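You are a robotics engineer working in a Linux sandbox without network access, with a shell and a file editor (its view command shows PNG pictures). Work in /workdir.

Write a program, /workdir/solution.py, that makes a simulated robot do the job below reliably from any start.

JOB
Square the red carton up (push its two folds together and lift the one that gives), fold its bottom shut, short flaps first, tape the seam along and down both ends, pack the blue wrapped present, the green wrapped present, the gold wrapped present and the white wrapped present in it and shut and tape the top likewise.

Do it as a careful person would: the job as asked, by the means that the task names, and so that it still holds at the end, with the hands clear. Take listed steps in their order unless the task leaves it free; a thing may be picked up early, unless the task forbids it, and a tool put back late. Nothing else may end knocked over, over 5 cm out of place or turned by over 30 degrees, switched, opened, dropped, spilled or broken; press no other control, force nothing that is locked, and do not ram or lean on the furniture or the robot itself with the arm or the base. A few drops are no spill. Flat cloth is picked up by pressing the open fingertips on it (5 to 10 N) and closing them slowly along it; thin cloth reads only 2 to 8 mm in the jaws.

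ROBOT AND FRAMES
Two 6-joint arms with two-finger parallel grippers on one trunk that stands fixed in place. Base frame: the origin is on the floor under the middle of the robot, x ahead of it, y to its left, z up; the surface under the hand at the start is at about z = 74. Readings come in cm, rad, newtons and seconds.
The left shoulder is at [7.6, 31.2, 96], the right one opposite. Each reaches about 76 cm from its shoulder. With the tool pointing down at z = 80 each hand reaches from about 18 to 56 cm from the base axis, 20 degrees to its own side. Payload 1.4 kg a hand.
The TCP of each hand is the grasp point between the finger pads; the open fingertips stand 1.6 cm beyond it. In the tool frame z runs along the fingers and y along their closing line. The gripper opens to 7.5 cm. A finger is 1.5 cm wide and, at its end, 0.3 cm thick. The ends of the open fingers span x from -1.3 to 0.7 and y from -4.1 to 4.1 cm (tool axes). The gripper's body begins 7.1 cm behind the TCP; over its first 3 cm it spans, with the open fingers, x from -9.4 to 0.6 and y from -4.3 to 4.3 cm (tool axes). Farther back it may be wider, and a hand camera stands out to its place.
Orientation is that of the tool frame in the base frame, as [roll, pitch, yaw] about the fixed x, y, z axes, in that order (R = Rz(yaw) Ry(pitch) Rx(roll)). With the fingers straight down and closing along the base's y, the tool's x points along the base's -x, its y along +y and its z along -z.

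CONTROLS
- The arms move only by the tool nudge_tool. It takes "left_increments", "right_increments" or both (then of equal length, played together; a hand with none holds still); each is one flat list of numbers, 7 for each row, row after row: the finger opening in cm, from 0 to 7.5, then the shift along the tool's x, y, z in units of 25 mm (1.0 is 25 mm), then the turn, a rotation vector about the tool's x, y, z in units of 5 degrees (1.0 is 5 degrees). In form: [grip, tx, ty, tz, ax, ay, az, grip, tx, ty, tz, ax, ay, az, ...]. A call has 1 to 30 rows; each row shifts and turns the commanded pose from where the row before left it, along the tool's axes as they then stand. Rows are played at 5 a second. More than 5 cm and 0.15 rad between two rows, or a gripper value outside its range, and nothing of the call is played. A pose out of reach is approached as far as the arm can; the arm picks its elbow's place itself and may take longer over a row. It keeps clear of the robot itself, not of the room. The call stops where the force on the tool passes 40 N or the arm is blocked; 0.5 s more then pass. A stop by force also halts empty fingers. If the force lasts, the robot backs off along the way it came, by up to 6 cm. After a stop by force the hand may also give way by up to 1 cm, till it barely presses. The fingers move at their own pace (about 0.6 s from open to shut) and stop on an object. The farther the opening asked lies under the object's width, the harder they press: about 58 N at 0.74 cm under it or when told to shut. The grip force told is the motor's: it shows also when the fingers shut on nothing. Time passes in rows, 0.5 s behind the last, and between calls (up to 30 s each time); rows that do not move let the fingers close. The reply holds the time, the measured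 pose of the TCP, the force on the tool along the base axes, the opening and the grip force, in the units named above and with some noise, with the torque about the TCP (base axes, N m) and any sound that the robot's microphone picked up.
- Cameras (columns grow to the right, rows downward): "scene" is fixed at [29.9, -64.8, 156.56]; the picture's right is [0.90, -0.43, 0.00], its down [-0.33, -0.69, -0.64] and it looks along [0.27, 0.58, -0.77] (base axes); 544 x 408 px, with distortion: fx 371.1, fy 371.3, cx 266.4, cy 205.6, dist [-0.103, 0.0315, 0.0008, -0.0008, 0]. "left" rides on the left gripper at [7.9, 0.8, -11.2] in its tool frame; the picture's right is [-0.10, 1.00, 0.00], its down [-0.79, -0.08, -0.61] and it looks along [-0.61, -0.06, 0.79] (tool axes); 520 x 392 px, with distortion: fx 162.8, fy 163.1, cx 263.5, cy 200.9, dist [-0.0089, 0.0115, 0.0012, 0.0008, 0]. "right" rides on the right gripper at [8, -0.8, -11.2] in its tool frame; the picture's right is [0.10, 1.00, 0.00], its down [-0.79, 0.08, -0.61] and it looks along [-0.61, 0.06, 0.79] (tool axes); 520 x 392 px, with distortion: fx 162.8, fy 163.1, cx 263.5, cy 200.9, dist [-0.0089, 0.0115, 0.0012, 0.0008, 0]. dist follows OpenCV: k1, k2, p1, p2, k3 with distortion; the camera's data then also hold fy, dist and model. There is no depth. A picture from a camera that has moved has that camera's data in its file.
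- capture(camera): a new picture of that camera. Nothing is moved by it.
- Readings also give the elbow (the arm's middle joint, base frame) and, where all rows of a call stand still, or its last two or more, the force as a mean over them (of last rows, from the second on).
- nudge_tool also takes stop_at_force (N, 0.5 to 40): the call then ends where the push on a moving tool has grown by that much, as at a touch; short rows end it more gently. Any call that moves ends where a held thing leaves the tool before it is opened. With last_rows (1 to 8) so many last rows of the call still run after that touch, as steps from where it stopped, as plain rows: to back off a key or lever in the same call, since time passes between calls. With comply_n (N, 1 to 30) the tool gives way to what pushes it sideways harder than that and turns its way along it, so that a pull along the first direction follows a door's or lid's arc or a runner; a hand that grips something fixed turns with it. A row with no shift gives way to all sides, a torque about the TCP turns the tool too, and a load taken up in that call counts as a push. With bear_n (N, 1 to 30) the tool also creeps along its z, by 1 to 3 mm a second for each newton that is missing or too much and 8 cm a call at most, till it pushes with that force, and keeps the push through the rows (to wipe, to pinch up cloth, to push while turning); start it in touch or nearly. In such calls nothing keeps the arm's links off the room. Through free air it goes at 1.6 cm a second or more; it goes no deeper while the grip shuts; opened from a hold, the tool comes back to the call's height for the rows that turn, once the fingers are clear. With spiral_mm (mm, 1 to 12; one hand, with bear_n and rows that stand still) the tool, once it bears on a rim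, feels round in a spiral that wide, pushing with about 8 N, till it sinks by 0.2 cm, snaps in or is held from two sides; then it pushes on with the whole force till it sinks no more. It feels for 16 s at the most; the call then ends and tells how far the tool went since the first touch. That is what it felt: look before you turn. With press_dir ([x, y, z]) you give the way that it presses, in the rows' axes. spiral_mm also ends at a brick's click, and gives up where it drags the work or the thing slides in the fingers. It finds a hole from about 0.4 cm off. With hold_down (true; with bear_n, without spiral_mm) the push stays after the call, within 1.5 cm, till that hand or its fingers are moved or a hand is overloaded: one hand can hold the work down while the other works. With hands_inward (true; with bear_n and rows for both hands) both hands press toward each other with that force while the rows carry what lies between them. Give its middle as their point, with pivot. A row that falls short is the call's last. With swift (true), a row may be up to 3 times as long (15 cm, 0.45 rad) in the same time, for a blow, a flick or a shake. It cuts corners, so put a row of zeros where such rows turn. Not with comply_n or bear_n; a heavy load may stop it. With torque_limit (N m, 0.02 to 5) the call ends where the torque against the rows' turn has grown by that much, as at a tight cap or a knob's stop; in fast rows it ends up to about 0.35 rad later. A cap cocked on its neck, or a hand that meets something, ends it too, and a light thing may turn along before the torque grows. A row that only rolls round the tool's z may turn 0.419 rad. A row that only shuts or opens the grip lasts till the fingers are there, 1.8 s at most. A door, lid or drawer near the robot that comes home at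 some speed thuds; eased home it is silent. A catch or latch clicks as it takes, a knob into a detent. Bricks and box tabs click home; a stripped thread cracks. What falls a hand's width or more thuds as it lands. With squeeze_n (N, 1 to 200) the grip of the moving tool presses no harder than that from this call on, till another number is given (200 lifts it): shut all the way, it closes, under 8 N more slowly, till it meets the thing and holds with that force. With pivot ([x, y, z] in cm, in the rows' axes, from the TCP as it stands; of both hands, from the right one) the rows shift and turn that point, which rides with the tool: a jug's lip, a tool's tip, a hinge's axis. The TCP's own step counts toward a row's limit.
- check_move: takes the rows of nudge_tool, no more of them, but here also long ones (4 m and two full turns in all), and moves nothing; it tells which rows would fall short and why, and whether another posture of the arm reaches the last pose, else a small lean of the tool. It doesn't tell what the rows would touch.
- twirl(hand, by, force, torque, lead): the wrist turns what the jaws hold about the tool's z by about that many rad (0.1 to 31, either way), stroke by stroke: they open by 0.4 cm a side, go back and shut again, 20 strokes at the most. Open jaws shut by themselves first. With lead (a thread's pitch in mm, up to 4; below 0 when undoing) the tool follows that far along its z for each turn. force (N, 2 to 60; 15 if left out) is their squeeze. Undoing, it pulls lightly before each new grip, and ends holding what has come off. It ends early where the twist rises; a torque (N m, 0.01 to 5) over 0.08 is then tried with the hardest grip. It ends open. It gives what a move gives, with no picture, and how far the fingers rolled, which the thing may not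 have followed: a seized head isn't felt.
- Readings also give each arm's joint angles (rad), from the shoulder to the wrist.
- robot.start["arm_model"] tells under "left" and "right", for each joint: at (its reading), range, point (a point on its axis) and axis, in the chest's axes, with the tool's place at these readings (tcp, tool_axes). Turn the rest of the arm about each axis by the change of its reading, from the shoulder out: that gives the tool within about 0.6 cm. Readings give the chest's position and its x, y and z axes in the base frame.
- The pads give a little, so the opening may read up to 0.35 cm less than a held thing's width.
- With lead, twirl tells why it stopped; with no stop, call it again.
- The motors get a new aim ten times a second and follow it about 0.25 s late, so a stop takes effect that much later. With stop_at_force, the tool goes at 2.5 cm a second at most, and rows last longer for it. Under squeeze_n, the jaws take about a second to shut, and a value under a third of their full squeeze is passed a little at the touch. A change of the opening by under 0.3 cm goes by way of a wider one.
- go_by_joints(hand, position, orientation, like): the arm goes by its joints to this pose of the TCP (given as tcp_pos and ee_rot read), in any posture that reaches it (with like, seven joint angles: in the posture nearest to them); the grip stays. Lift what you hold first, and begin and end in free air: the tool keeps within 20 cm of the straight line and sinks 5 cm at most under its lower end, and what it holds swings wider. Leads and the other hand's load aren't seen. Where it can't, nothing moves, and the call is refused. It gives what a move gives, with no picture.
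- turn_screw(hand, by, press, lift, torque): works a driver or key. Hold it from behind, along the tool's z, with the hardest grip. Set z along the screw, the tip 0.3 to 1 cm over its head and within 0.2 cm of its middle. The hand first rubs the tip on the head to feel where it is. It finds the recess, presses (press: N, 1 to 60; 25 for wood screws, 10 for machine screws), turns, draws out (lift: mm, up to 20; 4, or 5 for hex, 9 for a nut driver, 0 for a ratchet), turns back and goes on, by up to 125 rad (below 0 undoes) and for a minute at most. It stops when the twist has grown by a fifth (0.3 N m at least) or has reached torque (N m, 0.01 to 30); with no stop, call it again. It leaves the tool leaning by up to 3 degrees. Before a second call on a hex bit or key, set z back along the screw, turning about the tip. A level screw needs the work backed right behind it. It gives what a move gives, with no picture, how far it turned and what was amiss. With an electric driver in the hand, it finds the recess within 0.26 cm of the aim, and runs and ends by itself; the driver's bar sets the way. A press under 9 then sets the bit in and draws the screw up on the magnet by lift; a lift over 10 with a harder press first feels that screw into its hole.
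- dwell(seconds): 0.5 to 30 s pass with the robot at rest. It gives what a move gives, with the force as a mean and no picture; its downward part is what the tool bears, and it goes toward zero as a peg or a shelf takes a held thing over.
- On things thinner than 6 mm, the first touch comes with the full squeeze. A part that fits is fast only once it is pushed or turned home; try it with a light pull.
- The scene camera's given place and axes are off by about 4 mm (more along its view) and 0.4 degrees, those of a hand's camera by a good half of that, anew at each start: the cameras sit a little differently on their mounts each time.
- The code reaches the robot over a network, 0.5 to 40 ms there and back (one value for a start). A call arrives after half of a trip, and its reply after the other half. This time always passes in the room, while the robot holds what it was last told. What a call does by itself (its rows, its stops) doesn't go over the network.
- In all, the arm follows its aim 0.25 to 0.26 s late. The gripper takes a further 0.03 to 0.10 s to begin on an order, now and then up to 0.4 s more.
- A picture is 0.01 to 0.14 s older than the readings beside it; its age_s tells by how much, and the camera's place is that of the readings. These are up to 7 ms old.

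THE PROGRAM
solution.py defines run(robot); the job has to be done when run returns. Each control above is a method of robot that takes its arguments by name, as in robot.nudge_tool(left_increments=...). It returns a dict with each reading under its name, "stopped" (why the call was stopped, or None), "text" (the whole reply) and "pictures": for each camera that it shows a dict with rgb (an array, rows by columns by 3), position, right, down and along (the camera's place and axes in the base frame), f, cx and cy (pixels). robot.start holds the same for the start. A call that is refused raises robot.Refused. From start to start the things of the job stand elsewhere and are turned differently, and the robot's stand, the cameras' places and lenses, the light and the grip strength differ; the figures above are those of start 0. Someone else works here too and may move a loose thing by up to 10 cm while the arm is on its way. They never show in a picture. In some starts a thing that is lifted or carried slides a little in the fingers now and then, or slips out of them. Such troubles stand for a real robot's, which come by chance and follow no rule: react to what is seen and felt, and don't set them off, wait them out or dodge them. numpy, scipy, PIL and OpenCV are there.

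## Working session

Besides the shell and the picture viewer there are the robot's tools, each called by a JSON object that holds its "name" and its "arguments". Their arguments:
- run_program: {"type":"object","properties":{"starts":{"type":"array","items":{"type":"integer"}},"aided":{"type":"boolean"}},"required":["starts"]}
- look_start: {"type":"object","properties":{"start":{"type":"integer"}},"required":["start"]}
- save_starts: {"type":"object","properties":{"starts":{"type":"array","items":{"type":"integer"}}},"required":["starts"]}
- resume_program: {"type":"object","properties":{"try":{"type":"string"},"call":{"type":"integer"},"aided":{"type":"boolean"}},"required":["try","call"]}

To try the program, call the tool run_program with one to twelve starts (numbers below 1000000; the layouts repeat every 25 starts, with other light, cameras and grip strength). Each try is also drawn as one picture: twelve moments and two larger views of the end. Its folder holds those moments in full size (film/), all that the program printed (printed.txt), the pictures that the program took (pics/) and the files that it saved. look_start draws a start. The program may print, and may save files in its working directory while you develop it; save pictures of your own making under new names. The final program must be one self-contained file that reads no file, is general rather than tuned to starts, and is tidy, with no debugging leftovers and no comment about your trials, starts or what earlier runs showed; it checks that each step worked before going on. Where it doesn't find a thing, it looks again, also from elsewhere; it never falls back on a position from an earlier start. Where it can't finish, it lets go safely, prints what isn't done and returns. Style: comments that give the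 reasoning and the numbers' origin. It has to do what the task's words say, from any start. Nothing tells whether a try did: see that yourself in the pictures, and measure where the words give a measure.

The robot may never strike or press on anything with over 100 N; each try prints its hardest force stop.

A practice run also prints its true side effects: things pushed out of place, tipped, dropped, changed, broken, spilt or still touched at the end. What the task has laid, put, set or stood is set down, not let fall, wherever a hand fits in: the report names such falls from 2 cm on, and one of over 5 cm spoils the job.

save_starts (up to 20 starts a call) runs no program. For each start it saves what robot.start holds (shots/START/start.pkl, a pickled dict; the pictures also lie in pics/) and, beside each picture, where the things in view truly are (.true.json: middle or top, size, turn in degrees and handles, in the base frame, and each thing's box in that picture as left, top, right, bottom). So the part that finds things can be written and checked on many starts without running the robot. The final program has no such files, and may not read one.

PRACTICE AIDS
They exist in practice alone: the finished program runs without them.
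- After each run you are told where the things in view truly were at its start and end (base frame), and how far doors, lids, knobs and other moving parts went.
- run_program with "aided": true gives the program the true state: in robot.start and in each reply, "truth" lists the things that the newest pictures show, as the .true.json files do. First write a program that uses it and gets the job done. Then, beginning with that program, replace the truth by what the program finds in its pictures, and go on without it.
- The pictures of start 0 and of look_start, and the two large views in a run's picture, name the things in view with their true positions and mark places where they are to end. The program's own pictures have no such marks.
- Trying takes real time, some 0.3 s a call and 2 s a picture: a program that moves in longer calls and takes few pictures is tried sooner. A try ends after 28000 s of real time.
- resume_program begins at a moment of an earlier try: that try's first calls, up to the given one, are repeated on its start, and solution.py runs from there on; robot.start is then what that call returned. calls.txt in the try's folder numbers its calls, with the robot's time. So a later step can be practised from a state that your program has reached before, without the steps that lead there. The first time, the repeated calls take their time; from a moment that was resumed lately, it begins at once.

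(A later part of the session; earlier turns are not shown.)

```bash
cd /workdir && cat src/f_shut.py src/e_square.py
```

```text
# ---------------------------------------------------------------- folding the flaps
RIGHT, FAR, LEFT, NEAR = range(4)
SET = .59                                 # the share of a bend that a crease keeps, after it was held for 25 s
MOMENTS = 36, 27                          # N cm that bend a long and a short crease


class Flap:
    """An upper flap of the standing carton. Its angle counts from upright, inwards."""

    def __init__(self, carton, which):
        self.out = az(carton.yaw + 90 * which - 90)
        self.hinge = carton.centre + WALLS[which % 2] * Z + self.out * ((SHORT, LONG)[which % 2] + BOARD / 2)

    def along(self, angle):
        return Z * col(cos(angle)) - self.out * col(sin(angle))

    def at(self, angle, radius, off=0):
        return self.hinge + self.along(angle) * col(radius) + self.along(angle - 90) * col(off)

    def polar(self, x, off):
        inward, up = (self.hinge - x) @ self.out, (x - self.hinge)[2]
        radius = np.hypot(inward, up)
        return np.degrees(np.arctan2(inward, up) + off / radius), radius


def set_flap(job, which, angle):
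    upper = job.carton.upper.copy()
    upper[which] = angle
    job.expect(job.carton.changed(upper=upper))


class Push:
    """One hand's way of folding a flap with its fingertips."""

    def __init__(self, job, arm, which, last):
        self.job, self.arm, self.which, self.last = job, arm, which, last
        self.first = job.carton.upper[which]
        self.moment = MOMENTS[which % 2]
        # Two fingertips side by side keep the near wall from turning, which would shear the carton.
        self.gap = OPEN if which == NEAR else 0
        options = grid([0] if which == NEAR else range(40, 91, 10), range(15, 51, 5), range(30, 76, 5))
        wish = {RIGHT: (70, 20, 35), FAR: (80, 30, 60), LEFT: (70, 20, 35), NEAR: (0, 20, 55)}[which]
        job.things['carton'] = [board for k, board in enumerate(job.carton.boards()) if k not in self.touched()]
        self.way = job.choose(arm, options, lambda *way: [self.ready(way)] + [
            self.touch(t, way=way) for t in np.linspace(0, 1 if which % 2 else .7, 5)],
            self.gap, ('arm',), abs(options - wish) @ [.004, .01, .005], 1.5)
        job.expect(job.carton)

    def touched(self):
        return [4 + self.which]

    def angle(self, t):
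        return self.first + (self.last - self.first) * t

    def touch(self, t, off=.5, way=None):
        heading, low, steep = self.way if way is None else way
        carton, angle = self.job.carton, self.angle(t)
        x = Flap(carton, self.which).at(angle, mix(6.6, 5.4, (angle - 45) / 45), off)
        if self.which == FAR:
            # Fingers that reach over from the side meet this flap's edge first, 3 cm short of their tips.
            x = x + 1.5 * az(carton.yaw + 90) + Flap(carton, FAR).along(angle - 90) * mix(1.2, 0, angle / 50)
        return x, aim(carton.yaw - self.arm.side * heading, mix(low, steep, t))

    def ready(self, way=None):
        x, R = self.touch(0, 2.5, way)
        return x + Z * (4 if self.which == FAR else 0), R

    def aim(self, t):
        flap, angle = Flap(self.job.carton, self.which), self.angle(t)
        x, R = self.touch(t)
        # A push towards the hinge as well presses the carton onto the table.
        force = flap.along(angle + 90) * self.moment / flap.polar(x, 0)[1] - 1.5 * flap.along(angle) * cos(min(angle, 90))
        return Aim(x, R, force=force * mix(.3, 1, (angle - self.first) / 15))

    def behind(self, t):
        """By how much the flap lags. Also learns how stiff its crease is."""
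        flap, angle = Flap(self.job.carton, self.which), self.angle(t)
        got, radius = flap.polar(self.arm.point(), (self.touch(t)[0] - flap.hinge) @ flap.along(angle - 90))
        log('      %s th %.0f got %.0f r %.1f M %.0f/%.0f' % (self.arm.name[0], angle, got, radius, self.moment, self.arm.pushing() @ flap.along(got + 90) * radius))
        if radius < 3:
            raise Trouble('the fingers slid down the flap')
        if angle > self.first + 12:
            self.moment = np.clip(self.arm.pushing() @ flap.along(got + 90) * radius + .3 * (angle - got),
                                  .85 * MOMENTS[self.which % 2], 60)
        return angle - got

    def withdraw(self):
        set_flap(self.job, self.which, SET * self.last)
        return [self.touch(.8, .8), self.touch(.6, 1.5), self.touch(.45, 2)]


class Brace(Push):
    """The left hand's fingertips on the wall under its flap, where they take the other hand's push."""

    def __init__(self, job, push):
        self.push = push
        super().__init__(job, job.left, LEFT, 0)

    def touched(self):
        return [LEFT]

    def touch(self, t, off=.5, way=None):
        return Flap(self.job.carton, LEFT).at(0, -1.3, off), super().touch(0, off, way)[1]

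    def aim(self, t):
        return Aim(*self.touch(t), force=-self.push.aim(t).force * [1, 1, 0])

    def withdraw(self):
        return [self.touch(0, off) for off in (.8, 1.5, 2.5)]


def push_flaps(job, flaps, last):
    """Folds two opposite flaps, or the right one, to this angle and lets go. Each hand holds the carton against the other."""
    for _ in job.until_still():
        pushes = [Push(job, arm, which, last) for arm, which in zip((job.right, job.left), flaps)]
        hands = pushes if len(flaps) == 2 else [*pushes, Brace(job, *pushes)]
        job.take_up({hand.arm: (*hand.ready(), hand.gap) for hand in hands})
        job.look(job.left, job.right, shift=.7)
    job.move({hand.arm: [hand.ready(), hand.touch(0, 2)] for hand in hands}, 1.5)
    before = 0
    for t in np.r_[0, np.linspace(.14, 1, int(last / 22) + 1)]:
        for _ in range(3):
            job.move({hand.arm: [hand.aim((before + t) / 2), hand.aim(t)] for hand in hands}, .7)
            before = t
            lags = [push.behind(t) for push in pushes]
            note(job)
            if (max(lags) if t == 1 else np.mean(lags)) < 6:
                break
        if np.mean(lags) > 10:
            raise Trouble('a flap does not fold')
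    job.wait(25)
    job.move({hand.arm: hand.withdraw() for hand in hands}, 1)


def lock_short_flaps(job, bias):
    """Folds the left flap while the right hand's fingertips hold one short flap each. Tells whether it went.

    The short flaps spring back by 15 degrees from shut, and a long flap would jam against their edges.
    """
    left, right, last = job.left, job.right, 66

    def press(heading, dip, above):
        return job.carton.at(bias, -.8, above), aim(job.carton.yaw + heading, dip)

    def pinch(dip, angle, back=0):
        # On the flap's near end and in its plane: a pinch bends it without pushing the carton away.
        R = rot(az(job.carton.yaw), angle) @ aim(job.carton.yaw, dip)
        return Flap(job.carton, LEFT).at(angle, 5.9) + (2.1 - LONG) * az(job.carton.yaw) - back * R[..., 2], R

    options, dips = grid((76, 82, 88), range(50, 71, 4)), grid(range(12, 37, 3))
    for _ in job.until_still():
        # Too steep a hand would come down on the right flap's edge.
        first, job.things['carton'] = job.carton.upper[LEFT], [job.carton.boards()[4 + RIGHT]]
        dip = job.choose(left, dips, lambda dip: [pinch(dip, first, 6), pinch(dip, last - 12), pinch(dip, last), pinch(dip, SET * last, 6)],
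                         1, ('arm',), dips[:, 0] / 200)[0]
        job.things['carton'] = job.carton.boards()
        way = job.choose(right, options, lambda *way: [press(*way, 4), press(*way, 7)], OPEN, ('arm',), abs(options - [85, 54]) @ [.01, .01])
        job.take_up({left: (*pinch(dip, first, 6), 4), right: (*press(*way, 5), OPEN)})
        job.look(left, right, shift=.7)
    first, miss, along = job.carton.upper[LEFT], O, az(job.carton.yaw)
    job.move({right: [press(*way, 4)], left: [pinch(dip, first, 4)]}, 1)
    # The arms come to rest some millimetres off their aim, and here 6 mm are all there is to spare.
    for above, force in ((3.2, 0), (2.6, 0), (-.7, 3)):
        miss = miss + .7 * (right.point() - press(*way, 0)[0]) @ along * along
        right.move(press(*way, above)[0] - miss, force=-force * Z, step=.6)
    note(job, 'pressed', f1(right.point() - press(*way, -.7)[0]))
    left.move(*pinch(dip, first), step=1)
    left.move(grip=0)
    for angles in ((10, 20), (30,), (42, 54, last)):
        job.move({left: [Aim(*pinch(dip, angle), force=-2 * Z) for angle in angles]}, 1)
        note(job, 'pinch', angles[-1], f1(left.point() - left.aimed()), f1(rotvec(left.pose()[1] @ left.R.T)))
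        # A jammed flap levers the carton up, and the hand with it.
        jammed = (left.point() - left.aimed())[2] > 1.2
        if jammed:
            break
    if jammed:
        left.move(*pinch(dip, 0), step=1)
    else:
        job.wait(10)
        left.move(*pinch(dip, SET * last), step=1)
        for which, angle in ((LEFT, SET * last), (FAR, 85), (NEAR, 85)):
            set_flap(job, which, angle)
    left.move(grip=3)
    left.shift(-6 * left.R[:, 2], step=1.5)
    right.move(right.aimed() - 3 * right.R[:, 2], step=1)
    right.move(*press(*way, 8))
    return not jammed


def fold_short_flaps(job):
    push_flaps(job, (FAR, NEAR), 127)


def fold_left_flap(job):
    if not any(lock_short_flaps(job, bias) for bias in (0, 0, .6, -.6, 1.1, -1.1)):
        raise Trouble('the left flap jams on the short ones')


def fold_long_flaps(job):
    """They spring back, and are left standing like a roof."""
    # Where the empty carton has slid away from the right hand, only the left flap is folded, and the right one has to catch up.
    if job.carton.upper[RIGHT] < 28 and job.carton.upper[LEFT] > 46:
        push_flaps(job, (RIGHT,), 66)
    push_flaps(job, (RIGHT, LEFT), 92)
    job.look(job.left, job.right, shift=.7)
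    if min(job.carton.upper[[LEFT, RIGHT]]) < 38:
        raise Trouble('the long flaps sprang open')


# ---------------------------------------------------------------- squaring up
FOLD = LONG + SHORT                       # from the middle of the flat carton to a fold
FLAT = np.array([FOLD + .2, WALLS[0] + FLAP])
SPRING = 42                               # the tube springs back by this much, once it was held bent for 10 s


def footprint_room(job, poses, half, ignore=()):
    """How far a rectangle on the table, at each of these poses, keeps from the things."""
    rim = np.vstack([grid(np.linspace(-1, 1, 13), (-1, 1), [0]), grid((-1, 1), np.linspace(-1, 1, 9), [0])]) * [*half, 0]
    turns, middles = rot(Z, poses[:, 2]), job.spot(poses.T, 2)[:, None]
    room = np.full(len(poses), 20.)
    for box in job.boxes(('carton', *ignore)):
        inside = abs((box.centre - middles) @ turns)[:, 0, :2] - half
        room = np.minimum(room, np.minimum(box.distance(middles + rim @ np.swapaxes(turns, 1, 2)).min(1), inside.max(1) + 20 * (inside.max(1) > 0)))
    return room


def at_fold(job, arm, pose, along, lean, angles):
    """A hand's fingertips at its fold, as the right fold rises about the crease 16 cm from it.

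    The fingers slope by 40 degrees: upright ones would load the wrist too much at the 13 N that start the creases.
    """
    e, t = az(pose[2]), az(pose[2] + 90)
    R = frame(arm.side * e * np.tan(np.radians(40)) - Z + t * col(lean), -t)
    middle = job.spot(pose, BOARD) + t * col(along)
    if arm is job.left:
        return [(middle - (FOLD + .25 + 1.2) * e, R)]
    return [(middle + (LONG - SHORT) * e + (2 * SHORT + .5 + 1.2 * (a == 0)) * (e * cos(a) + Z * sin(a)), R) for a in angles]


FOLD_HOLDS = grid((-3.5, -2, 0, 2, 3.5), (.15, .35))
FOLD_COST = .03 * abs(FOLD_HOLDS[:, 0] + 1) + .5 * FOLD_HOLDS[:, 1]


def squaring_score(job, poses):
    """How well the flat carton could be squared at each of these poses."""
    score = np.minimum(footprint_room(job, poses, FLAT) + .6, (poses[:, 0] - 9 - job.front) / 2)
    alive = score > 0
    for arm in (job.left, job.right):
        ways = at_fold(job, arm, poses[alive].T[..., None], *FOLD_HOLDS.T, (0, 60, 130))
        rating = job.rate(arm, [(x + Z * .6, R) for x, R in ways], .4, ('carton', 'arm'), .6)
        score[alive] = np.minimum(score[alive], (rating - FOLD_COST + FOLD_COST.min()).max(1))
    # The squared tube is then clamped from both sides, which suits the arms best straight ahead of them.
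    tube = job.spot(poses.T) - SHORT * az(poses[:, 2])
    return score - (np.maximum(abs(tube[:, :2] - [42, -10]) - [5, 6], 0) / 10).sum(1) - np.maximum(abs(wrap(poses[:, 2] + 92)) - 12, 0) / 25


def drag_way(job):
    """Poses by which the flat carton gets to a good place for squaring, clear of the things."""
    now = job.carton.numbers[:3]
    axes = [np.arange(-12, 13) * 1.5, np.arange(-16, 17) * 1.5, wrap(-90 - now[2]) // 12 * 6 + np.arange(-20, 21) * 6]
    poses, shape = now + grid(*axes), [len(axis) for axis in axes]
    room = np.minimum(footprint_room(job, poses, FLAT), poses[:, 0] - 6 - job.front)
    toll = (1 + 4 * np.maximum(2 - room, 0) ** 2).reshape(shape)
    cost = np.where((poses == now).all(1), 0, np.inf).reshape(shape)
    steps = generate_binary_structure(3, 3)
    for _ in range(60):
        for around, length in ((generate_binary_structure(3, 1), 1), (generate_binary_structure(3, 2), 1.4), (steps, 1.7)):
            cost = np.minimum(cost, minimum_filter(cost, footprint=around, mode='nearest') + length * toll)
    good = np.nonzero((room > 0) & (abs(wrap(poses[:, 2] + 90)) < 32))[0]
    merit = squaring_score(job, poses[good]) - .006 * cost.ravel()[good]
    way = [np.array(np.unravel_index(good[merit.argmax()], shape))]
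    while cost[tuple(way[0])] > 0:
        moves = grid(*[(-1, 0, 1)] * 3).astype(int)
        near = np.clip(way[0] + moves, 0, np.array(shape) - 1)
        way.insert(0, near[np.argmin(cost[tuple(near.T)] + np.where(moves.any(1), .99 * norm(moves), 1e9) * toll[tuple(way[0])])])
    return poses[np.ravel_multi_index(np.array(way).T, shape)]


def drag(job, way):
    """Drags the flat carton under two fingertips. Only steep ones grip it better than the table does."""
    spots = grid(np.linspace(-16, 16, 9), (-10, -5, 0, 5, 10))
    options = np.array([(*spot, heading, dip) for spot in spots for heading in (-30, 0, 30) for dip in (62, 70, 80)])

    def track(arm, u, v, heading, dip):
        points = [job.spot(pose, 1.1) + az(pose[2]) * col(u) + az(pose[2] + 90) * col(v) for pose in way]
        return [(x, aim(arm.bearing(x) + heading, dip)) for x in points]

    merits = []
    for arm in (job.left, job.right):
        poses = track(arm, *options.T)
        rating = job.rate(arm, [(x + Z, R) for x, R in poses[::3] + poses[-1:]], 0, ('carton', 'arm'), 1)
        merits.append((np.minimum(rating, .5) + options[:, 3] / 60 - abs(options[:, 2]) / 600).reshape(len(spots), -1))
    # The farther apart, the better they turn it; the left one has to stay left of the other, and the middle between.
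    ends = [np.array([x for x, _ in track(job.left, *spots.T, 0, 90)])[k] for k in (0, -1)]
    apart = np.minimum(*[norm(x[:, None] - x) * ((x[:, None] - x)[..., 1] > 8) for x in ends])
    pairs = np.minimum(merits[0].max(1)[:, None], merits[1].max(1)) + np.minimum(apart, 28) / 25 - norm(spots[:, None] + spots) / 60
    for best in np.argsort(-pairs.ravel()):
        tracks = {arm: track(arm, *options.reshape(len(spots), -1, 4)[k, merit[k].argmax()])
                  for arm, merit, k in zip((job.left, job.right), merits, np.unravel_index(best, pairs.shape))}
        if job.apart(*tracks.values(), 0) > 4:
            break
    job.take_up({arm: (poses[0][0] + 4 * Z, poses[0][1], 0) for arm, poses in tracks.items()})
    job.move({arm: [Aim(*poses[0], force=-Z), Aim(force=-3.5 * Z)] for arm, poses in tracks.items()}, 1)
    # The soft arms would trail by over 1 cm, so they lead with the table's friction.
    job.move({arm: [Aim(x, R, force=1.5 * (x - before) / max(norm(x - before), .7) - 3.5 * Z)
                    for (before, _), (x, R) in zip(poses, poses[1:])] for arm, poses in tracks.items()}, .8)
    job.move({arm: [Aim(arm.point()), Aim(arm.point() + 12 * Z, aim(arm.bearing(arm.p), 52))] for arm in tracks}, 2)
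    job.expect(job.carton.changed(way[-1]))
    job.look(job.left, job.right, shift=4, rack=0)


def lay_out(job):
    """Drags the flat carton to where both hands get at its folds, unless it lies well."""
    for _ in range(8):
        now = squaring_score(job, job.carton.numbers[None, :3])[0]
        if now > .6:
            return
        way = drag_way(job)
        if squaring_score(job, way[-1:])[0] < now + .25:
            return
        drag(job, way[:9])


def racked(carton):
    """The lying tube as it may be after a mishap: from flat to bent past square, with its lower wall in place."""
    return [carton.changed(carton.numbers[:3] + SHORT * (cos(rack) - cos(carton.rack)) * az(carton.yaw), rack) for rack in (2, 30, 60, 90, 115)]


def raise_fold(job):
    """Pushes the folds together and lifts the right one, till the tube stands square."""
    left, right = job.left, job.right
    holds, gaps = {}, {left: 0, right: .75}          # the right fold nests in the slot between the fingertips
    for _ in job.until_still():
        lay_out(job)
        for arm in gaps:
            holds[arm] = job.choose(arm, FOLD_HOLDS, lambda *hold: [(x + .6 * Z, R) for x, R in at_fold(
                job, arm, job.carton.numbers, *hold, (0, 60, 130))], .4, ('carton', 'arm'), FOLD_COST, .6)
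        job.take_up({arm: (x + 8 * Z, R, gaps[arm]) for arm in gaps for x, R in at_fold(job, arm, job.carton.numbers, *holds[arm], [0])})
        job.look(left, right, shift=.5, rack=0)
    e, job.guesses = az(job.carton.yaw), racked(job.carton)
    starts = {arm: at_fold(job, arm, job.carton.numbers, *holds[arm], [0])[0] for arm in gaps}
    job.move({arm: [Aim(x + 1.5 * Z, R)] for arm, (x, R) in starts.items()}, 1.5)
    job.move({arm: [Aim(x, force=-2 * Z)] for arm, (x, R) in starts.items()}, .6)
    job.move({arm: [Aim(arm.point() + 1.2 * arm.side * e, force=arm.side * e - Z)] for arm in gaps}, .2)

    def push(force, x, step=1.):
        if not job.move({left: [Aim(force=force * e - 3 * Z)], right: [Aim(x, force=-force * e)]}, step):
            raise Trouble('the folds do not give')

    job.move({left: [Aim(force=7 * e - 3 * Z)], right: [Aim(force=-7 * e - Z)]}, .5)
    fold = right.point()
    hinge = fold - (2 * SHORT + .4) * e
    for force in range(7, 23, 3):
        push(force, fold + 2.5 * Z, .5)
        if (fold - right.point()) @ e > 2.2:
            raise Trouble('the fingers slipped off the fold')
        if (right.point() - fold)[2] > 1.9:
            break

    def arc(angle, out=0.):
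        return hinge + (2 * SHORT + out) * (e * cos(angle) + Z * sin(angle))

    def lift(angle, force):
        push(force, arc(angle, .3))
        note(job, 'lift', angle, force, f1(left.pushing()), f1(right.pushing()), '%.1f' % (span - norm(right.point() - left.point())))
        if norm(right.point() - hinge) < 2 * SHORT - 2.5:
            raise Trouble('the fingers slipped off the fold')

    span = norm(right.point() - left.point())
    lift(20, 11)
    lift(30, 10)
    # Until the creases give, the carton only tilts as a whole. Opened to 42 degrees, its folds are 2.4 cm closer.
    for force in range(7, 20, 3):
        lift(42, force)
        if norm(right.point() - left.point()) < span - 1.3:
            break
    else:
        push(7, fold)
        raise Trouble('the creases do not give')
    lift(56, 4)
    lift(70, 3)
    # The jaws now straddle the rising corner and press it down, which pins the tube while the left hand leaves.
    inward = right.R[:, 2]
    right.move(arc(75) + inward, grip=3, force=3 * inward, step=.4)
    right.move(arc(88) + inward, force=-2 * e - 5 * Z, step=1)
    # The left fingertips lie in the fold's notch, and would lift the tube unless they back out level.
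    left.move(left.point() - 1.8 * e + .4 * Z, step=.6)
    job.move({left: [Aim(left.aimed() - 2 * e + 6 * Z), Aim(left.aimed() - 8 * e + 16 * Z)]}, 2)
    job.expect(job.carton.changed([*(hinge - LONG * e)[:2], job.carton.yaw], 90))


def corner(job, angle, depth):
    """Fingertips astride the lying tube's upper right corner, with its right wall at this angle to the table."""
    carton, e = job.carton, az(job.carton.yaw)
    hinge = carton.centre + (LONG - SHORT * cos(carton.rack)) * e - SHORT * sin(carton.rack) * Z
    R = frame(-e * np.tan(np.radians(40)) - Z + .15 * az(carton.yaw + 90), -az(carton.yaw + 90))
    return hinge + 2 * SHORT * (e * cos(angle) + Z * sin(angle)) + depth * R[:, 2], R


def bend(job, last):
    """Bends the tube to this angle, holds it so, and lets go."""
    arm = job.right
    for _ in range(3):
        carton, e = job.carton, az(job.carton.yaw)
        sense = np.sign(last - carton.rack)
        # A push along the wall pins the tube to the table; should it slide all the same, the picture tells.
        job.move({arm: [Aim(*corner(job, angle, 1), force=2.5 * sense * (Z * cos(angle) - e * sin(angle)) - 7 * (e * cos(angle) + Z * sin(angle)))
                        for angle in np.linspace(carton.rack, last, 5)[1:]]}, 1)
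        job.expect(carton.changed(carton.numbers[:3] + SHORT * (cos(last) - cos(carton.rack)) * e, last))
        job.guesses = racked(job.carton)
        job.look(job.left, rack=6)
        if sense * (last - job.carton.rack) < 4:
            break
    job.wait(10)
    carton = job.carton
    rest = carton.rack - sense * SPRING
    job.move({arm: [corner(job, angle, depth) for angle, depth in (
        (mix(carton.rack, rest, .35), .5), (mix(carton.rack, rest, .7), .5), (rest, .5), (rest - 8 * sense, -1), (rest - 12 * sense, -4), (rest - 12 * sense, -9))]}, 1)
    job.expect(carton.changed(carton.numbers[:3] + SHORT * (cos(rest) - cos(carton.rack)) * e, rest))


def square(job):
    """Opens the flat carton to a tube, and bends that past square so that it springs back to square."""
    arm = job.right
    if job.carton.rack < 20:
        raise_fold(job)
    elif abs(job.carton.rack - 90) < 6:
        return
    else:
        for _ in job.until_still():
            job.travel(arm, *corner(job, job.carton.rack, -6), 3)
            job.look(arm, shift=.7)
        arm.move(*corner(job, job.carton.rack, -1), step=1)
        arm.move(*corner(job, job.carton.rack, 1), force=-4 * Z, step=.5)
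    bend(job, 90 + SPRING if job.carton.rack <= 90 else 90 - SPRING + 8)
    job.overlook()
    job.guesses = racked(job.carton)
    job.look(job.left, arm, rack=15)
    if abs(job.carton.rack - 90) > 9:
        raise Trouble('the carton did not stay square')


# ---------------------------------------------------------------- turning and swivelling

def turn_over(job, axis, stance, goal, raised=0):
    """Clamps the carton between the open fingertips of both hands and turns it about one of its own axes to this stance."""
    hands, gap, force = (job.left, job.right), 6, 8
    angle = rotvec(stance @ job.carton.stance.T) @ axis
    half = (LONG if axis is X else SHORT) + BOARD

    def stage(t):
        """The carton on its way. It is lifted by just 2 cm, so that it could not fall far."""
        u = np.clip((t - .12) / .76, 0, 1)
        now = job.carton.numbers[:3]
        return job.carton.changed(mix(now, goal, u), stance=rot(axis, angle * u) @ job.carton.stance), u, min(2, 17 * t, 17 - 17 * t)

    def clamp(arm, t, bearing, first, last, face, back=0):
        carton, u, lift = stage(t)
        leftwards = rot(Z, carton.yaw) @ axis
        leftwards = leftwards * np.sign(leftwards[1])
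        # The fingers lean off the clamp's axis in a direction that turns with the carton.
        swing = bearing + angle * u * (rot(Z, carton.yaw) @ axis @ leftwards)
        lean, slope = rot(leftwards, swing) @ np.cross(leftwards, Z), mix(first, last, u)
        z = -arm.side * leftwards * col(cos(slope)) + lean * col(sin(slope))
        middle = carton.centre + lift * Z + rot(rot(Z, carton.yaw) @ axis, angle * (u - 1)) @ Z * raised
        return middle + arm.side * leftwards * (half + .3 + back), frame(z, lean * col(face)), -arm.side * leftwards

    job.wanted = None
    ways, options = {}, grid(range(-90, 200, 10), range(6, 37, 6), range(6, 37, 6), (1, -1))
    for _ in job.until_still():
        for arm in hands:
            ways[arm] = job.choose(arm, options, lambda *way: [clamp(arm, t, *way, back) for t, back in (
                (0, 4), (0, 2), (0, 0), (.12, 0), (.3, 0), (.5, 0), (.7, 0), (.88, 0), (1, 0), (1, 4))], gap, ('carton', 'arm'), (options[:, 1:3] > 30).sum(1) / 5, 1.5)
        job.take_up({arm: (*clamp(arm, 0, *ways[arm], 4)[:2], gap) for arm in hands})
        job.look(*hands, shift=.7)

    def go(stages, step):
        aims = {arm: [] for arm in hands}
        for arm in hands:
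            for t, back, push in stages:
                x, R, inward = clamp(arm, t, *ways[arm], back)
                aims[arm].append(Aim(x - .3 * Z * (t == 1), R, gap, push * inward))
        if not job.move(aims, step):
            raise Trouble('the hands were stopped while turning the carton')

    job.guesses = [job.carton, stage(1)[0]]
    go([(0, 2, 0)], 1.5)
    go([(0, 0, 0), (0, 0, 2), (0, 0, force)], .5)
    go([(t, 0, force) for t in np.linspace(.12, .88, 11)], 1.3)
    go([(1, 0, force), (1, 0, 0), (1, 1.5, 0), (1, 4, 0)], .7)
    job.expect(stage(1)[0])
    job.look(*hands)
    if not np.allclose(job.carton.stance, stance):
        raise Trouble('the carton did not turn')
    job.wanted = goal


def swivel(job, goal, *senses):
    """Pinches a standing long flap and slides the carton to the goal, in the given sense or the one that suits the arm."""
    arm = job.right

    def turn(sense):
        # Half a turn brings the carton back to the same place. A little the wrong way is better than nearly that.
        return sense * (((goal[2] - job.carton.yaw) * sense + 20) % 180 - 20)

    def pinch(t, along, lean, face, side, sense, above=0):
        start = job.carton.numbers[:3]
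        yaw = start[2] + t * turn(sense)
        z = -Z * col(cos(lean)) - az(yaw) * col(sin(lean))
        point = job.spot(mix(start, goal, t), job.carton.rim[2] - job.table + FLAP - 2.2 + above)
        return point + az(yaw) * col(along) + (SHORT + BOARD / 2) * az(yaw + 90 * side), frame(z, np.cross(az(yaw + 90 * face), z))

    options = grid((-6, -3, 0, 3, 6), range(-60, 61, 10), (1, -1), (1, -1), senses or (1, -1))
    job.wanted = None
    job.overlook(job.left)
    for _ in job.until_still():
        hold = job.choose(arm, options, lambda *hold: [pinch(t, *hold, above) for t, above in (
            (0, 6), (0, 0), (.25, 0), (.5, 0), (.75, 0), (1, 0), (1, 6))], 5, ('carton',), abs(options) @ [.02, .002, 0, 0, 0] + abs(turn(options[:, 4])) / 900)
        job.travel(arm, *pinch(0, *hold, 6), 5)
        job.look(job.left, arm, shift=.7)
    arm.move(*pinch(0, *hold, 3))
    arm.move(*pinch(0, *hold), step=1)
    arm.move(grip=0)
    job.guesses = [job.carton]
    job.move({arm: [pinch(t, *hold) for t in np.linspace(.1, 1, 10)]}, 1.5)
    arm.move(grip=4)
    arm.move(*pinch(1, *hold, 7), step=1.5)
    job.expect(job.carton.changed(goal))
    job.look(job.left, arm)
    job.wanted = goal
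```

```bash
cd /workdir && cat src/h_pack.py | sed -n '215,347p'; sed -n '410,418p;436,441p' runs/066_start132/log.txt | cut -c1-170; sed -n '498,560p' runs/066_start128/log.txt | cut -c1-150
```

```text
    """A present that keeps the hands from this one, and that can be set down where it does not."""
    loose = [other for other in neighbours(job, name) if movable(job, other) >= ENOUGH]
    for other in sorted(loose, key=lambda other: norm(job.places[other][:2] - job.places[name][:2])):
        def free(boxes):
            return job.supposing(lambda: rating(job, name), **{**{one: [] for one in loose}, other: boxes}) >= ENOUGH

        arm, dip = better_hand(job, other)
        if free([]) and not free(job.things[other]) and free(job.cover(other, free_place(job, arm, other, dip))):
            return other


def lay_open(job, name):
    """Sees to it that a hand can take a present: moves what is in the way, or else draws the present closer."""
    for _ in range(6):
        if movable(job, name) >= ENOUGH:
            return
        other = obstacle(job, name)
        if other:
            move_present(job, other)
        elif job.carton.rack < 45 or not slide_carton_aside(job, name):
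            pull_in(job, name)


def move_present(job, name):
    arm = better_hand(job, name)[0]
    job.park(job.other(arm))
    dip = take_present(job, arm, name, MOVING_DIPS)
    held = arm.held
    arm.carry()
    pose = free_place(job, arm, name, dip)
    arm.carry(held)
    job.set_down(arm, pose, *on_present(job, name, pose, 0, dip))


def clear_table(job):
    # The presents that can be taken go first, which may free the others.
    for last in (False, False, True):
        for name in sorted(PRESENTS, key=lambda name: -job.places[name][1]):
            if astray(job, name) and (last or movable(job, name) >= ENOUGH):
                lay_open(job, name)
                if astray(job, name):
                    move_present(job, name)


def in_carton(job, side, dip, back, across, above):
    """The hand in the far half of the carton, towards its left (side 1) or right wall."""
    R = rot(az(job.carton.yaw), side * LEAN) @ aim(job.carton.yaw, dip)
    return job.carton.at(LONG - hand_front(dip) - back, side * across, above) + R @ TIP, R


def seen_inside(job, name):
    """Looks at a present's place in the carton, where all else is red."""
    side = SIDES[name]
    job.travel(job.right, *in_carton(job, side, 56, 2, 2.5, FLAP + 6))
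    size, view = job.sizes[name], job.view(job.right)
    along, across = grid(np.arange(LONG - size[0], LONG - 1, .5), np.arange(2, 6.5, .5)).T
    pixels = view.project(job.carton.at(along, side * across, job.table + size[2] - job.carton.rim[2]))
    seen = view.read(view.open, pixels)
    log('   inside', name, (seen & (view.read(view.red, pixels) < .7)).sum(), seen.sum(), len(seen))
    return (seen & (view.read(view.red, pixels) < .7)).sum() > .3 * seen.sum()


def pack(job, name):
    """Sets a present down in the far half of the carton. The hand may brush the walls: the light carton then centres itself."""
    arm, side = job.right, SIDES[name]
    if name not in job.places:
        return
    for again in range(4):
        if packable(job, name) < ENOUGH:
            (pull_in if again == 2 else lay_open)(job, name)
        if packable(job, name) < ENOUGH:
            move_present(job, again and obstacle(job, name, packable) or name)
    job.park(job.left)
    dip = take_present(job, arm, name, PACKING_DIPS)
    job.begun.add(name)
    size = job.sizes[name]
    floor = (size[2] - 1) * cos(LEAN) + size[1] / 2 * sin(LEAN) + 2 * BOARD + job.table - job.carton.rim[2]

    def over(back, across, above):
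        return in_carton(job, side, dip, back, across, above)

    # First the present passes the far flap's edge, then the camera the near one's.
    way = [(1.2, 2.2, FLAP + 6.5), (1.2, 2.2, FLAP + 5), (1.2, 2.2, FLAP + 1.3), (-.3, 2.6, FLAP + .3),
           (-.3, 3.2, 4), (-.1, 3.9, 0), (-.1, 3.9, floor + 2), (-.1, 3.9, floor)]

    def lower(stack):
        miss = O
        for k in range(1, len(way)):
            x, R = over(*way[k])
            arm.move(x - miss, R, step=1)
            note(job, 'down', f1((arm.point() - x) @ rot(Z, job.carton.yaw)), f1(arm.pushing()))
            if (arm.point() - x)[2] > 1.5:
                # It may lie on another present, as long as its top is 1 cm under the rim.
                if stack and arm.point()[2] < over(0, 0, -2.3)[0][2]:
                    return arm.move(arm.point())
                job.move({arm: [over(*point) for point in way[k - 1::-1]]}, 1.5)
                return False
            if k < 3:
                miss = miss + .6 * (arm.point() - x) * [1, 1, 0]
        return True

    for stack in (False, True, True):
        for _ in job.until_still():
            job.travel(arm, *over(*way[0]))
            job.look(arm, shift=.7)
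        if lower(stack):
            break
    else:
        raise Trouble('the %s present does not go in' % name)
    job.release(arm, size[1] + 1)
    job.dropped = name, arm.point()
    job.move({arm: [over(.3, 3.2, max(floor + 3, arm.aimed()[2] - job.carton.rim[2])), over(.3, 2.5, 0), over(.3, 2.5, FLAP), over(.3, 2.5, FLAP + 6)]}, 1.5)
    note(job, 'packed', present_truth(job, name))
    track_down(job)
    if name in job.places:
        raise Trouble('the %s present is not in the carton' % name)


def track_down(job):
    """Finds what has left a hand. A present that did so over the open carton, and is nowhere else, lies in it."""
    name, x = job.dropped
    over = name in job.begun and job.carton.bounds().distance(np.r_[x[:2], job.carton.rim[2]]) < 2
    if not (over and seen_inside(job, name)):
        job.tumbled.add(name)
        for arm, about in ((job.left, job.places[name]), (job.right, x))[::-1 if name == 'gun' else 1]:
            job.park(job.other(arm))
            if job.search(name, arm, about):
                job.dropped = None
                return
        if not over:
            raise Trouble('the %s is not to be found' % called(name))
    del job.places[name]
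    job.dropped = None
   pick hold_aside left 1.00 [ -2. -80.  46.]
   !! 654 ['heard: rip']
654 aim 3.5 1.4 g66 at 3.1,-0.0,1.4 F -0.2,0.2,-6.7 T h-1.1 c-1.0 C -0.1,0.4,-0.0
   !! 655 ['heard: rip']
655 aim 1.0 1.4 g62 at 0.6,0.1,1.4 F 0.1,0.6,-7.1 T h-1.0 c-0.9 C -0.1,0.4,-0.0
   !! 656 ['heard: rip']
656 aim -1.5 1.4 g57 at -1.9,-0.0,1.4 F 0.2,0.7,-7.0 T h-1.1 c-1.0 C -0.1,0.4,-0.0
   !! 657 ['heard: rip']
657 aim -4.0 1.4 g53 at -4.5,0.1,1.4 F 0.5,1.1,-7.5 T h-0.9 c-0.9 C -0.1,0.4,-0.0
671 aim -12.6 -3.7 g42 at -12.3,-0.1,-3.6 F 9.8,5.3,-5.9 T h-0.5 c-0.6 C -0.1,0.4,-0.0
672 aim -12.6 -4.6 g42 at -12.4,-0.0,-4.6 F 10.0,5.4,-6.1 T h-0.5 c-0.6 C -0.1,0.4,-0.0
   !! 673 ['heard: snap, rip']
673 aim -12.6 -5.4 g42 at -12.4,0.1,-5.3 F 10.1,5.4,-6.3 T h-0.5 c-0.5 C -0.1,0.4,-0.0
674 aim -15.6 -5.0 g42 at -16.0,0.7,-5.0 F 2.5,2.2,-2.7 T h-0.3 c-0.2 C -0.1,0.4,-0.0
   !! 675 ['heard: snap']
```

```bash
cd /workdir && sed -n 1,215p src/c_see.py; cat tools/fitview.py
```

```text
# ---------------------------------------------------------------- seeing

# Tints against the table (see View): in the room's light, and in the warmer, dimmer light that the wood throws back;
# then how far from the range between the two a pixel still counts for the colour.
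COLOURS = dict(table=((0, 0, -.03), (0, -.01, -.04), .2), red=((.85, .23, 0), (.85, -.05, -.13), .5),
               blue=((-.22, .85, -.17), (-.05, .45, -.27), .4), green=((-.6, .08, -.13), (-.3, -.15, -.32), .32),
               gold=((-.03, -.25, .06), (.06, -.45, -.06), .24), white=((-.16, .29, .09), (-.1, .22, -.03), .22),
               steel=((-.6, .8, -.1), (-.55, .7, -.13), .45), orange=((.22, -.4, -.05), (.23, -.45, -.07), .32))


class View:
    """A picture without its lens distortion, and the camera that took it."""

    def __init__(self, picture, pivot=None):
        self.arm = None
        self.focal = np.array([picture['f'], picture.get('fy', picture['f'])])
        self.middle = np.array([picture['cx'], picture['cy']])
        K = np.array([[self.focal[0], 0, self.middle[0]], [0, self.focal[1], self.middle[1]], [0, 0, 1]])
        dist = np.array(picture.get('dist', np.zeros(5)), float)
        rgb = np.ascontiguousarray(picture['rgb'])
        self.rgb = cv2.undistort(rgb, K, dist).astype(np.float32)
        self.open = cv2.undistort(np.full(rgb.shape[:2], 255, np.uint8), K, dist) == 255
        self.place = np.array(picture['position'], float)
        self.axes = np.column_stack([picture[k] for k in ('right', 'down', 'along')])
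        # The camera is off its reading by a shift and a turn about the pivot, and these depend on the robot's errors.
        self.pivot = self.place if pivot is None else pivot
        self.error, self.depends = np.zeros(6), None
        # Colours as log ratios to green, which shade does not change.
        logs = np.log(cv2.GaussianBlur(self.rgb, (0, 0), .7) + 2)
        self.red, self.blue, self.light = logs[..., 0] - logs[..., 1], logs[..., 2] - logs[..., 1], np.exp(logs.max(-1))
        # The bright wood of the table is the reference against colour cast and exposure.
        colour = np.stack([self.red, self.blue, .3 * logs.max(-1)], -1)
        wood = colour[self.open & (abs(self.red - .25) < .15) & (abs(self.blue + .45) < .15) & (self.light > 100)]
        self.tint = colour - (np.median(wood, 0) if len(wood) > 2000 else [.25, -.45, 1.52])

    def camera(self, error=None):
        error = self.error if error is None else error
        turn = rot(error[3:], 1)
        return self.pivot + error[:3] + turn @ (self.place - self.pivot), turn @ self.axes

    def project(self, points, error=None):
        place, axes = self.camera(error)
        local = (points - place) @ axes
        return self.middle + self.focal * local[..., :2] / np.maximum(local[..., 2:], 1e-3)

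    def rays(self, pixels):
        flat = (pixels - self.middle) / self.focal
        return np.concatenate([flat, np.ones_like(flat[..., :1])], -1) @ self.camera()[1].T

    def on_level(self, pixels, z):
        place, rays = self.camera()[0], self.rays(pixels)
        return place + rays * (z - place[2]) / np.minimum(rays[..., 2:], -1e-3)

    def read(self, image, pixels):
        """The image at these pixels; zero outside."""
        u, v = np.moveaxis(np.clip(pixels + 1.5, 0, np.array(image.shape[1::-1]) + 1).astype(int), -1, 0)
        return np.pad(image, [(1, 1)] * 2 + [(0, 0)] * (image.ndim - 2))[v, u]

    def cover(self, centres, radii):
        """Leaves out what these balls may hide."""
        place = self.camera()[0]
        small = np.moveaxis(np.mgrid[:self.open.shape[0]:4, :self.open.shape[1]:4][::-1], 0, -1) + 1.5
        way = norm(centres - place)
        hidden = (unit(self.rays(small)) @ (centres - place).T > np.sqrt(np.maximum(way ** 2 - radii ** 2, 0))).any(-1)
        self.open &= ~np.kron(hidden, np.ones((4, 4), bool))[:self.open.shape[0], :self.open.shape[1]]

    def hide(self, points, by=2):
        """Leaves out the convex hull of these points."""
        place, axes = self.camera()
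        if ((points - place) @ axes[:, 2]).min() > .5:
            hull = cv2.convexHull(self.project(points).round().astype(np.int32))
            self.open &= ~grow(cv2.fillConvexPoly(np.zeros(self.open.shape, np.uint8), hull, 1), by)

    def likeness(self, name):
        """From 1 at this colour down to -1 well away from it; 0 where the view is not open."""
        lit, shaded, radius = COLOURS[name]
        off, way = self.tint - lit, np.subtract(shaded, lit)
        return np.clip(2 - 2 * norm(off - way * col(np.clip(off @ way / (way @ way), 0, 1))) / radius, -1, 1) * self.open

    def carton_mask(self, bridge=0):
        """Red, without ribbons and the small pictures on the leaflet. Parts hang together across gaps of twice bridge pixels."""
        red = grow(shrink(self.red > .8, 1), 1)
        labels = cv2.connectedComponents(grow(red, bridge).astype(np.uint8))[1] * red
        areas = np.r_[0, np.bincount(labels.ravel())[1:]]
        return (areas > .12 * areas.max())[labels]

    def border(self, mask):
        """Points on the border of a mask, set onto the steepest change of colour, with their outward normals."""
        v, u = np.nonzero(mask & ~shrink(mask, 1) & shrink(self.open, 3))
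        soft = cv2.GaussianBlur(mask.astype(np.float32), (0, 0), 1.8)
        normals = -unit(np.stack([np.gradient(soft, axis=a)[v, u] for a in (1, 0)], -1) + 1e-9)
        steps = np.arange(-2, 4.1, .5)
        line = np.stack([u, v], -1)[:, None] + normals[:, None] * col(steps)
        colours = np.stack([map_coordinates(self.rgb[..., c], line.T[::-1], order=1, mode='nearest').T for c in range(3)], -1)
        change = norm(np.diff(colours, axis=1)) ** 3 + 1e-9
        return line[:, 0] + normals * col(change @ (steps[:-1] + 2.25) / change.sum(1)), normals


def shrink(mask, by):
    return cv2.erode(mask.astype(np.uint8), np.ones((2 * by + 1,) * 2), borderValue=0) > 0


def grow(mask, by):
    return cv2.dilate(mask.astype(np.uint8), np.ones((2 * by + 1,) * 2)) > 0


def hits(solid, origin, rays):
    """Which rays meet a solid: boxes given as centres, axes and half sizes."""
    centres, axes, half = solid
    start, way = np.einsum('bi,bij->bj', origin - centres, axes), np.einsum('ni,bij->nbj', rays, axes) + 1e-12
    near, far = (-start - np.sign(way) * half) / way, (-start + np.sign(way) * half) / way
    return (np.maximum(near.max(-1), 0) < far.min(-1)).any(-1)


def edge_marks(solid, spacing):
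    """Marks along the boxes' edges: which box, where in it (-1 to 1), and along which of its axes."""
    marks = []
    for box, half in enumerate(solid[2]):
        for axis in np.nonzero(half > .5)[0]:
            count = int(2 * half[axis] / spacing) + 1
            marks += [(box, *np.roll([(2 * k + 1) / count - 1, a, b], axis), axis)
                      for k in range(count) for a in (-1, 1) for b in (-1, 1)]
    marks = np.array(marks)
    return marks[:, 0].astype(int), marks[:, 1:4], marks[:, 4].astype(int)


def marked(solid, box, where):
    return solid[0][box] + np.einsum('nij,nj->ni', solid[1][box], where * solid[2][box])


def outline(view, solid, marks):
    """The marks that lie on the solid's outline in open parts of the picture, with their outward normals."""
    box, where, axis = marks
    points, place = marked(solid, box, where), view.camera()[0]
    pixels = view.project(points)
    seen = np.nonzero(view.read(view.open, pixels))[0]
    along = view.project(points + .05 * solid[1][box, :, axis])[seen] - pixels[seen]
    normals = unit(along[:, ::-1] * [1, -1] + 1e-12)
    sides = [hits(solid, place, view.rays(pixels[seen] + s * normals)) for s in (-.4, .4)]
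    edge = sides[0] != sides[1]
    seen, normals = seen[edge], (normals * col(2. * sides[0] - 1))[edge]
    # Narrow slits between the boards do not show.
    wide = ~hits(solid, place, view.rays(pixels[seen] + 4 * normals))
    return seen[wide], normals[wide]


def fit(shape, guess, doubt, views, borders, errors, spacing=1.2, reach=14):
    """Fits the outline of shape(numbers), and the cameras' errors, to borders in the pictures.

    errors: what is known of the latter, as mean and covariance.
    Returns the numbers, the share of the outline that has found a border, and the errors anew.
    """
    guess, doubt = np.array(guess, float), np.array(doubt, float)
    free = np.nonzero(doubt)[0]
    numbers, marks = guess.copy(), edge_marks(shape(guess), spacing)
    trust = block_diag(np.diag(1 / doubt[free]), np.linalg.inv(np.linalg.cholesky(errors[1])))
    before = np.r_[guess[free], errors[0]]
    now = before.copy()
    # A border that runs across the outline counts as 40 pixels away.
    trees = [cKDTree(np.c_[points, 28 * normals]) for points, normals in borders]
    for scale in np.r_[np.geomspace(reach, 1.5, 9), 1.5, 1.5]:
        solid = shape(numbers)
        varied = [shape(numbers + .02 * np.eye(len(guess))[k]) for k in free]
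        rows, misses, found, shown = [trust], [trust @ (before - now)], 0, 0
        for k, (view, (points, _), tree) in enumerate(zip(views, borders, trees)):
            view.error = now[len(free) + 6 * k:][:6]
            on, normals = outline(view, solid, marks)
            shown += len(on)
            if len(on) == 0 or len(points) == 0:
                continue
            box, where = marks[0][on], marks[1][on]
            spots = marked(solid, box, where)
            pixels = view.project(spots)
            gap = points[tree.query(np.c_[pixels, 28 * normals])[1]] - pixels
            moved = np.tile(pixels, (len(now), 1, 1))
            for j, other in enumerate(varied):
                moved[j] = view.project(marked(other, box, where))
            for j in range(6):
                moved[len(free) + 6 * k + j] = view.project(spots, view.error + .02 * np.eye(6)[j])
            # The cut edges are not red, so from close by the border may be a board's thickness off.
            coarse = np.maximum(BOARD * view.focal[0] / norm(spots - view.place) / 2.5, 1)
            # Neighbouring marks err alike, so each is trusted less than it is sharp.
            weight = 1 / (1 + (norm(gap) / (1.5 * np.maximum(scale, 1.5 * coarse))) ** 2) / (2 * scale ** .5 * coarse)
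            rows.append(((moved - pixels) * normals).sum(-1).T / .02 * col(weight))
            misses.append((gap * normals).sum(-1) * weight)
            found += (norm(gap) < 2.5 * coarse).sum()
        rows = np.vstack(rows)
        covariance = np.linalg.inv(rows.T @ rows)
        now = now + covariance @ rows.T @ np.concatenate(misses)
        numbers[free] = now[:len(free)]
    # A guess that puts the outline out of sight gets no credit for it.
    return numbers, found / (shown + 10), (now[len(free):], covariance[len(free):, len(free):])


def patch(middle, first, second, colour, spacing=.7):
    """Marks (place, normal, colour, area) on a rectangle with these half sides; it faces first x second."""
    counts = [int(2 * norm(side) / spacing) + 1 for side in (first, second)]
    spots = grid(*[(2 * np.arange(n) + 1) / n - 1 for n in counts]) @ [first, second] + middle
    facing = np.cross(first, second)
    return [(*spot, *unit(facing), list(COLOURS).index(colour), 4 * norm(facing) / len(spots)) for spot in spots]


def locate(views, marks, poses, table):
    """The pose (x, y, yaw) on the table, near one of those given, at which coloured marks suit the pictures best."""
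    marks = np.random.default_rng(0).permutation(np.array(marks))
    used, colour = np.unique(marks[:, 6].astype(int), return_inverse=True)
    sharp = [np.stack([view.likeness(list(COLOURS)[k]) for k in used], -1).astype(np.float32) for view in views]
    soft = [cv2.GaussianBlur(likeness, (0, 0), 1.2).reshape(likeness.shape) for likeness in sharp]

    def scores(poses, maps, some=slice(None)):
        turns, total = np.swapaxes(rot(Z, poses[:, 2]), 1, 2), 0
        points = marks[some, :3] @ turns + np.c_[poses[:, :2], np.full(len(poses), table)][:, None]
        for view, likeness in zip(views, maps):
#!/usr/bin/env python3
"""fitview.py run n... : the views with the expected (or, with F=1, the next known) outline"""
import sys; sys.path.insert(0,'/workdir/tools')
from vis import *
run=sys.argv[1]; ims=[]
for group in sys.argv[2:]:
    ns=[int(n) for n in group.split(',')]; js=[replay_view(run,n) for n in ns]; j=js[0][0]; vs=[v for _,v in js]
    for v in vs: j.hide_things(v)
    share,c,e=j.match(vs,[j.carton],np.r_[1,1,3,3,[4]*4,np.zeros(4)]); print(ns,'%.2f'%share,c.numbers)
    ims+=[draw(v,c.solid,border=v.border(v.carton_mask())) for v in vs]
mont(ims,2,float(os.environ.get('S',1)))
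```

```bash
cd /workdir && grep -B24 -A8 '^541 RETRY' runs/066_start128/log.txt | cut -c1-150 | head -50; grep -B18 '^520 RETRY' runs/066_start128/log.txt | cut -c1-150; python3 tools/fitview.py 066_start132 416,417 440,441;  
```

```text
      l th 83 got 83 r 5.7 M 27/26
519 T 44.0,-15.4,79.2/147 r92 fb90 lb90 lt69 rt83
      r th 105 got 69 r 2.1 M 23/13
520 RETRY the fingers slid down the flap ['fold_short_flaps1616', 'push_flaps1550', 'behind1506'] T 44.0,-15.4,79.2/147 r92 fb90 lb90 lt58 rt110
529 see 43.1,-15.1,79.2/-32 r88 f1,37,-2,8 q0.71 l -0.5,1.4,-1.0,5.4,3.2,-1.8 r -0.1,-0.3,-0.0,-0.1,-1.2,-1.1 T 43.3,-14.9,79.2/147 r92 lb90 lt36 rt57
   pick __init__ right 0.28 [90. 30. 50.]
   pick __init__ left 1.00 [ 0. 30. 60.]
534 see 43.0,-15.3,79.2/-32 r89 f2,37,-2,8 q0.72 l 0.4,1.5,-2.3,7.6,0.4,0.1 r -0.3,-0.2,-0.0,0.2,-0.3,-0.9 T 43.3,-14.9,79.2/147 r92 lb90 lt36 rt57 
      r th 37 got 41 r 6.1 M 27/-1
      l th 8 got 7 r 6.6 M 27/13
536 T 43.3,-14.9,79.2/147 r92 lb90 lt38 rt57
      r th 49 got 57 r 6.1 M 27/10
      l th 25 got 26 r 5.6 M 27/3
537 T 43.3,-14.9,79.2/147 r92 lb90 lt56 rt57
      r th 65 got 65 r 5.6 M 23/18
      l th 45 got 50 r 4.8 M 23/6
538 T 43.3,-14.9,79.2/147 r92 lb90 lt63 rt57
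      r th 80 got 73 r 4.7 M 23/21
      l th 66 got 75 r 4.3 M 23/14
539 T 43.3,-14.9,79.2/147 r92 lb90 lt72 rt78
      r th 96 got 83 r 3.8 M 23/18
      l th 86 got 97 r 4.2 M 23/16
540 T 43.3,-14.9,79.2/147 r92 lb90 lt81 rt98
      r th 111 got 87 r 2.4 M 23/14
541 RETRY the fingers slid down the flap ['fold_short_flaps1616', 'push_flaps1550', 'behind1506'] T 43.3,-14.9,79.2/147 r92 lb90 lt83 rt112
550 see 42.9,-14.9,79.2/-33 r89 f0,46,-2,15 q0.70 l -0.6,1.5,-1.0,5.5,3.3,-1.9 r -0.2,-0.2,-0.0,0.1,-1.0,-1.0 T 43.2,-14.9,79.2/147 r92 lb90 lt45 rt60
   pick __init__ right 0.23 [90. 30. 50.]
   pick __init__ left 1.00 [ 0. 30. 60.]
555 see 43.0,-15.4,79.2/-32 r88 f1,46,-2,37 q0.64 l 0.4,1.4,-2.0,7.1,0.2,0.0 r -0.3,-0.2,0.0,0.1,-0.3,-1.0 T 43.2,-14.9,79.2/147 r92 lb90 lt45 rt60 3s
      r th 46 got 48 r 6.3 M 27/2
      l th 15 got 12 r 6.4 M 27/20
557 T 43.2,-14.9,79.2/147 r92 lb90 lt47 rt60
      r th 58 got 67 r 6.1 M 27/10
      l th 40 got 39 r 6.2 M 40/40
514 T 44.0,-15.4,79.2/147 r92 fb90 lb90 lt25 rt40
      r th 61 got 36 r 5.0 M 23/27
      l th 61 got 64 r 5.8 M 40/30
515 T 44.0,-15.4,79.2/147 r92 fb90 lb90 lt30 rt64
      r th 61 got 46 r 5.0 M 35/32
      l th 61 got 62 r 5.9 M 30/25
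516 T 44.0,-15.4,79.2/147 r92 fb90 lb90 lt40 rt64
      r th 61 got 53 r 5.0 M 36/28
      l th 61 got 62 r 5.9 M 25/23
517 T 44.0,-15.4,79.2/147 r92 fb90 lb90 lt48 rt63
      r th 83 got 73 r 4.2 M 30/22
      l th 83 got 81 r 5.7 M 23/26
518 T 44.0,-15.4,79.2/147 r92 fb90 lb90 lt69 rt80
      r th 83 got 73 r 4.1 M 25/18
      l th 83 got 83 r 5.7 M 27/26
519 T 44.0,-15.4,79.2/147 r92 fb90 lb90 lt69 rt83
      r th 105 got 69 r 2.1 M 23/13
520 RETRY the fingers slid down the flap ['fold_short_flaps1616', 'push_flaps1550', 'behind1506'] T 44.0,-15.4,79.2/147 r92 fb90 lb90 lt58 rt110
[416, 417] 0.44 [ 41.81 -13.13  16.49  89.1    0.41   0.04   1.27   0.    90.    90.    90.    90.  ]
[440, 441] 0.44 [ 41.89 -13.12  16.35  90.63   0.48   0.15   1.13   0.    90.    90.    90.    90.  ]
```

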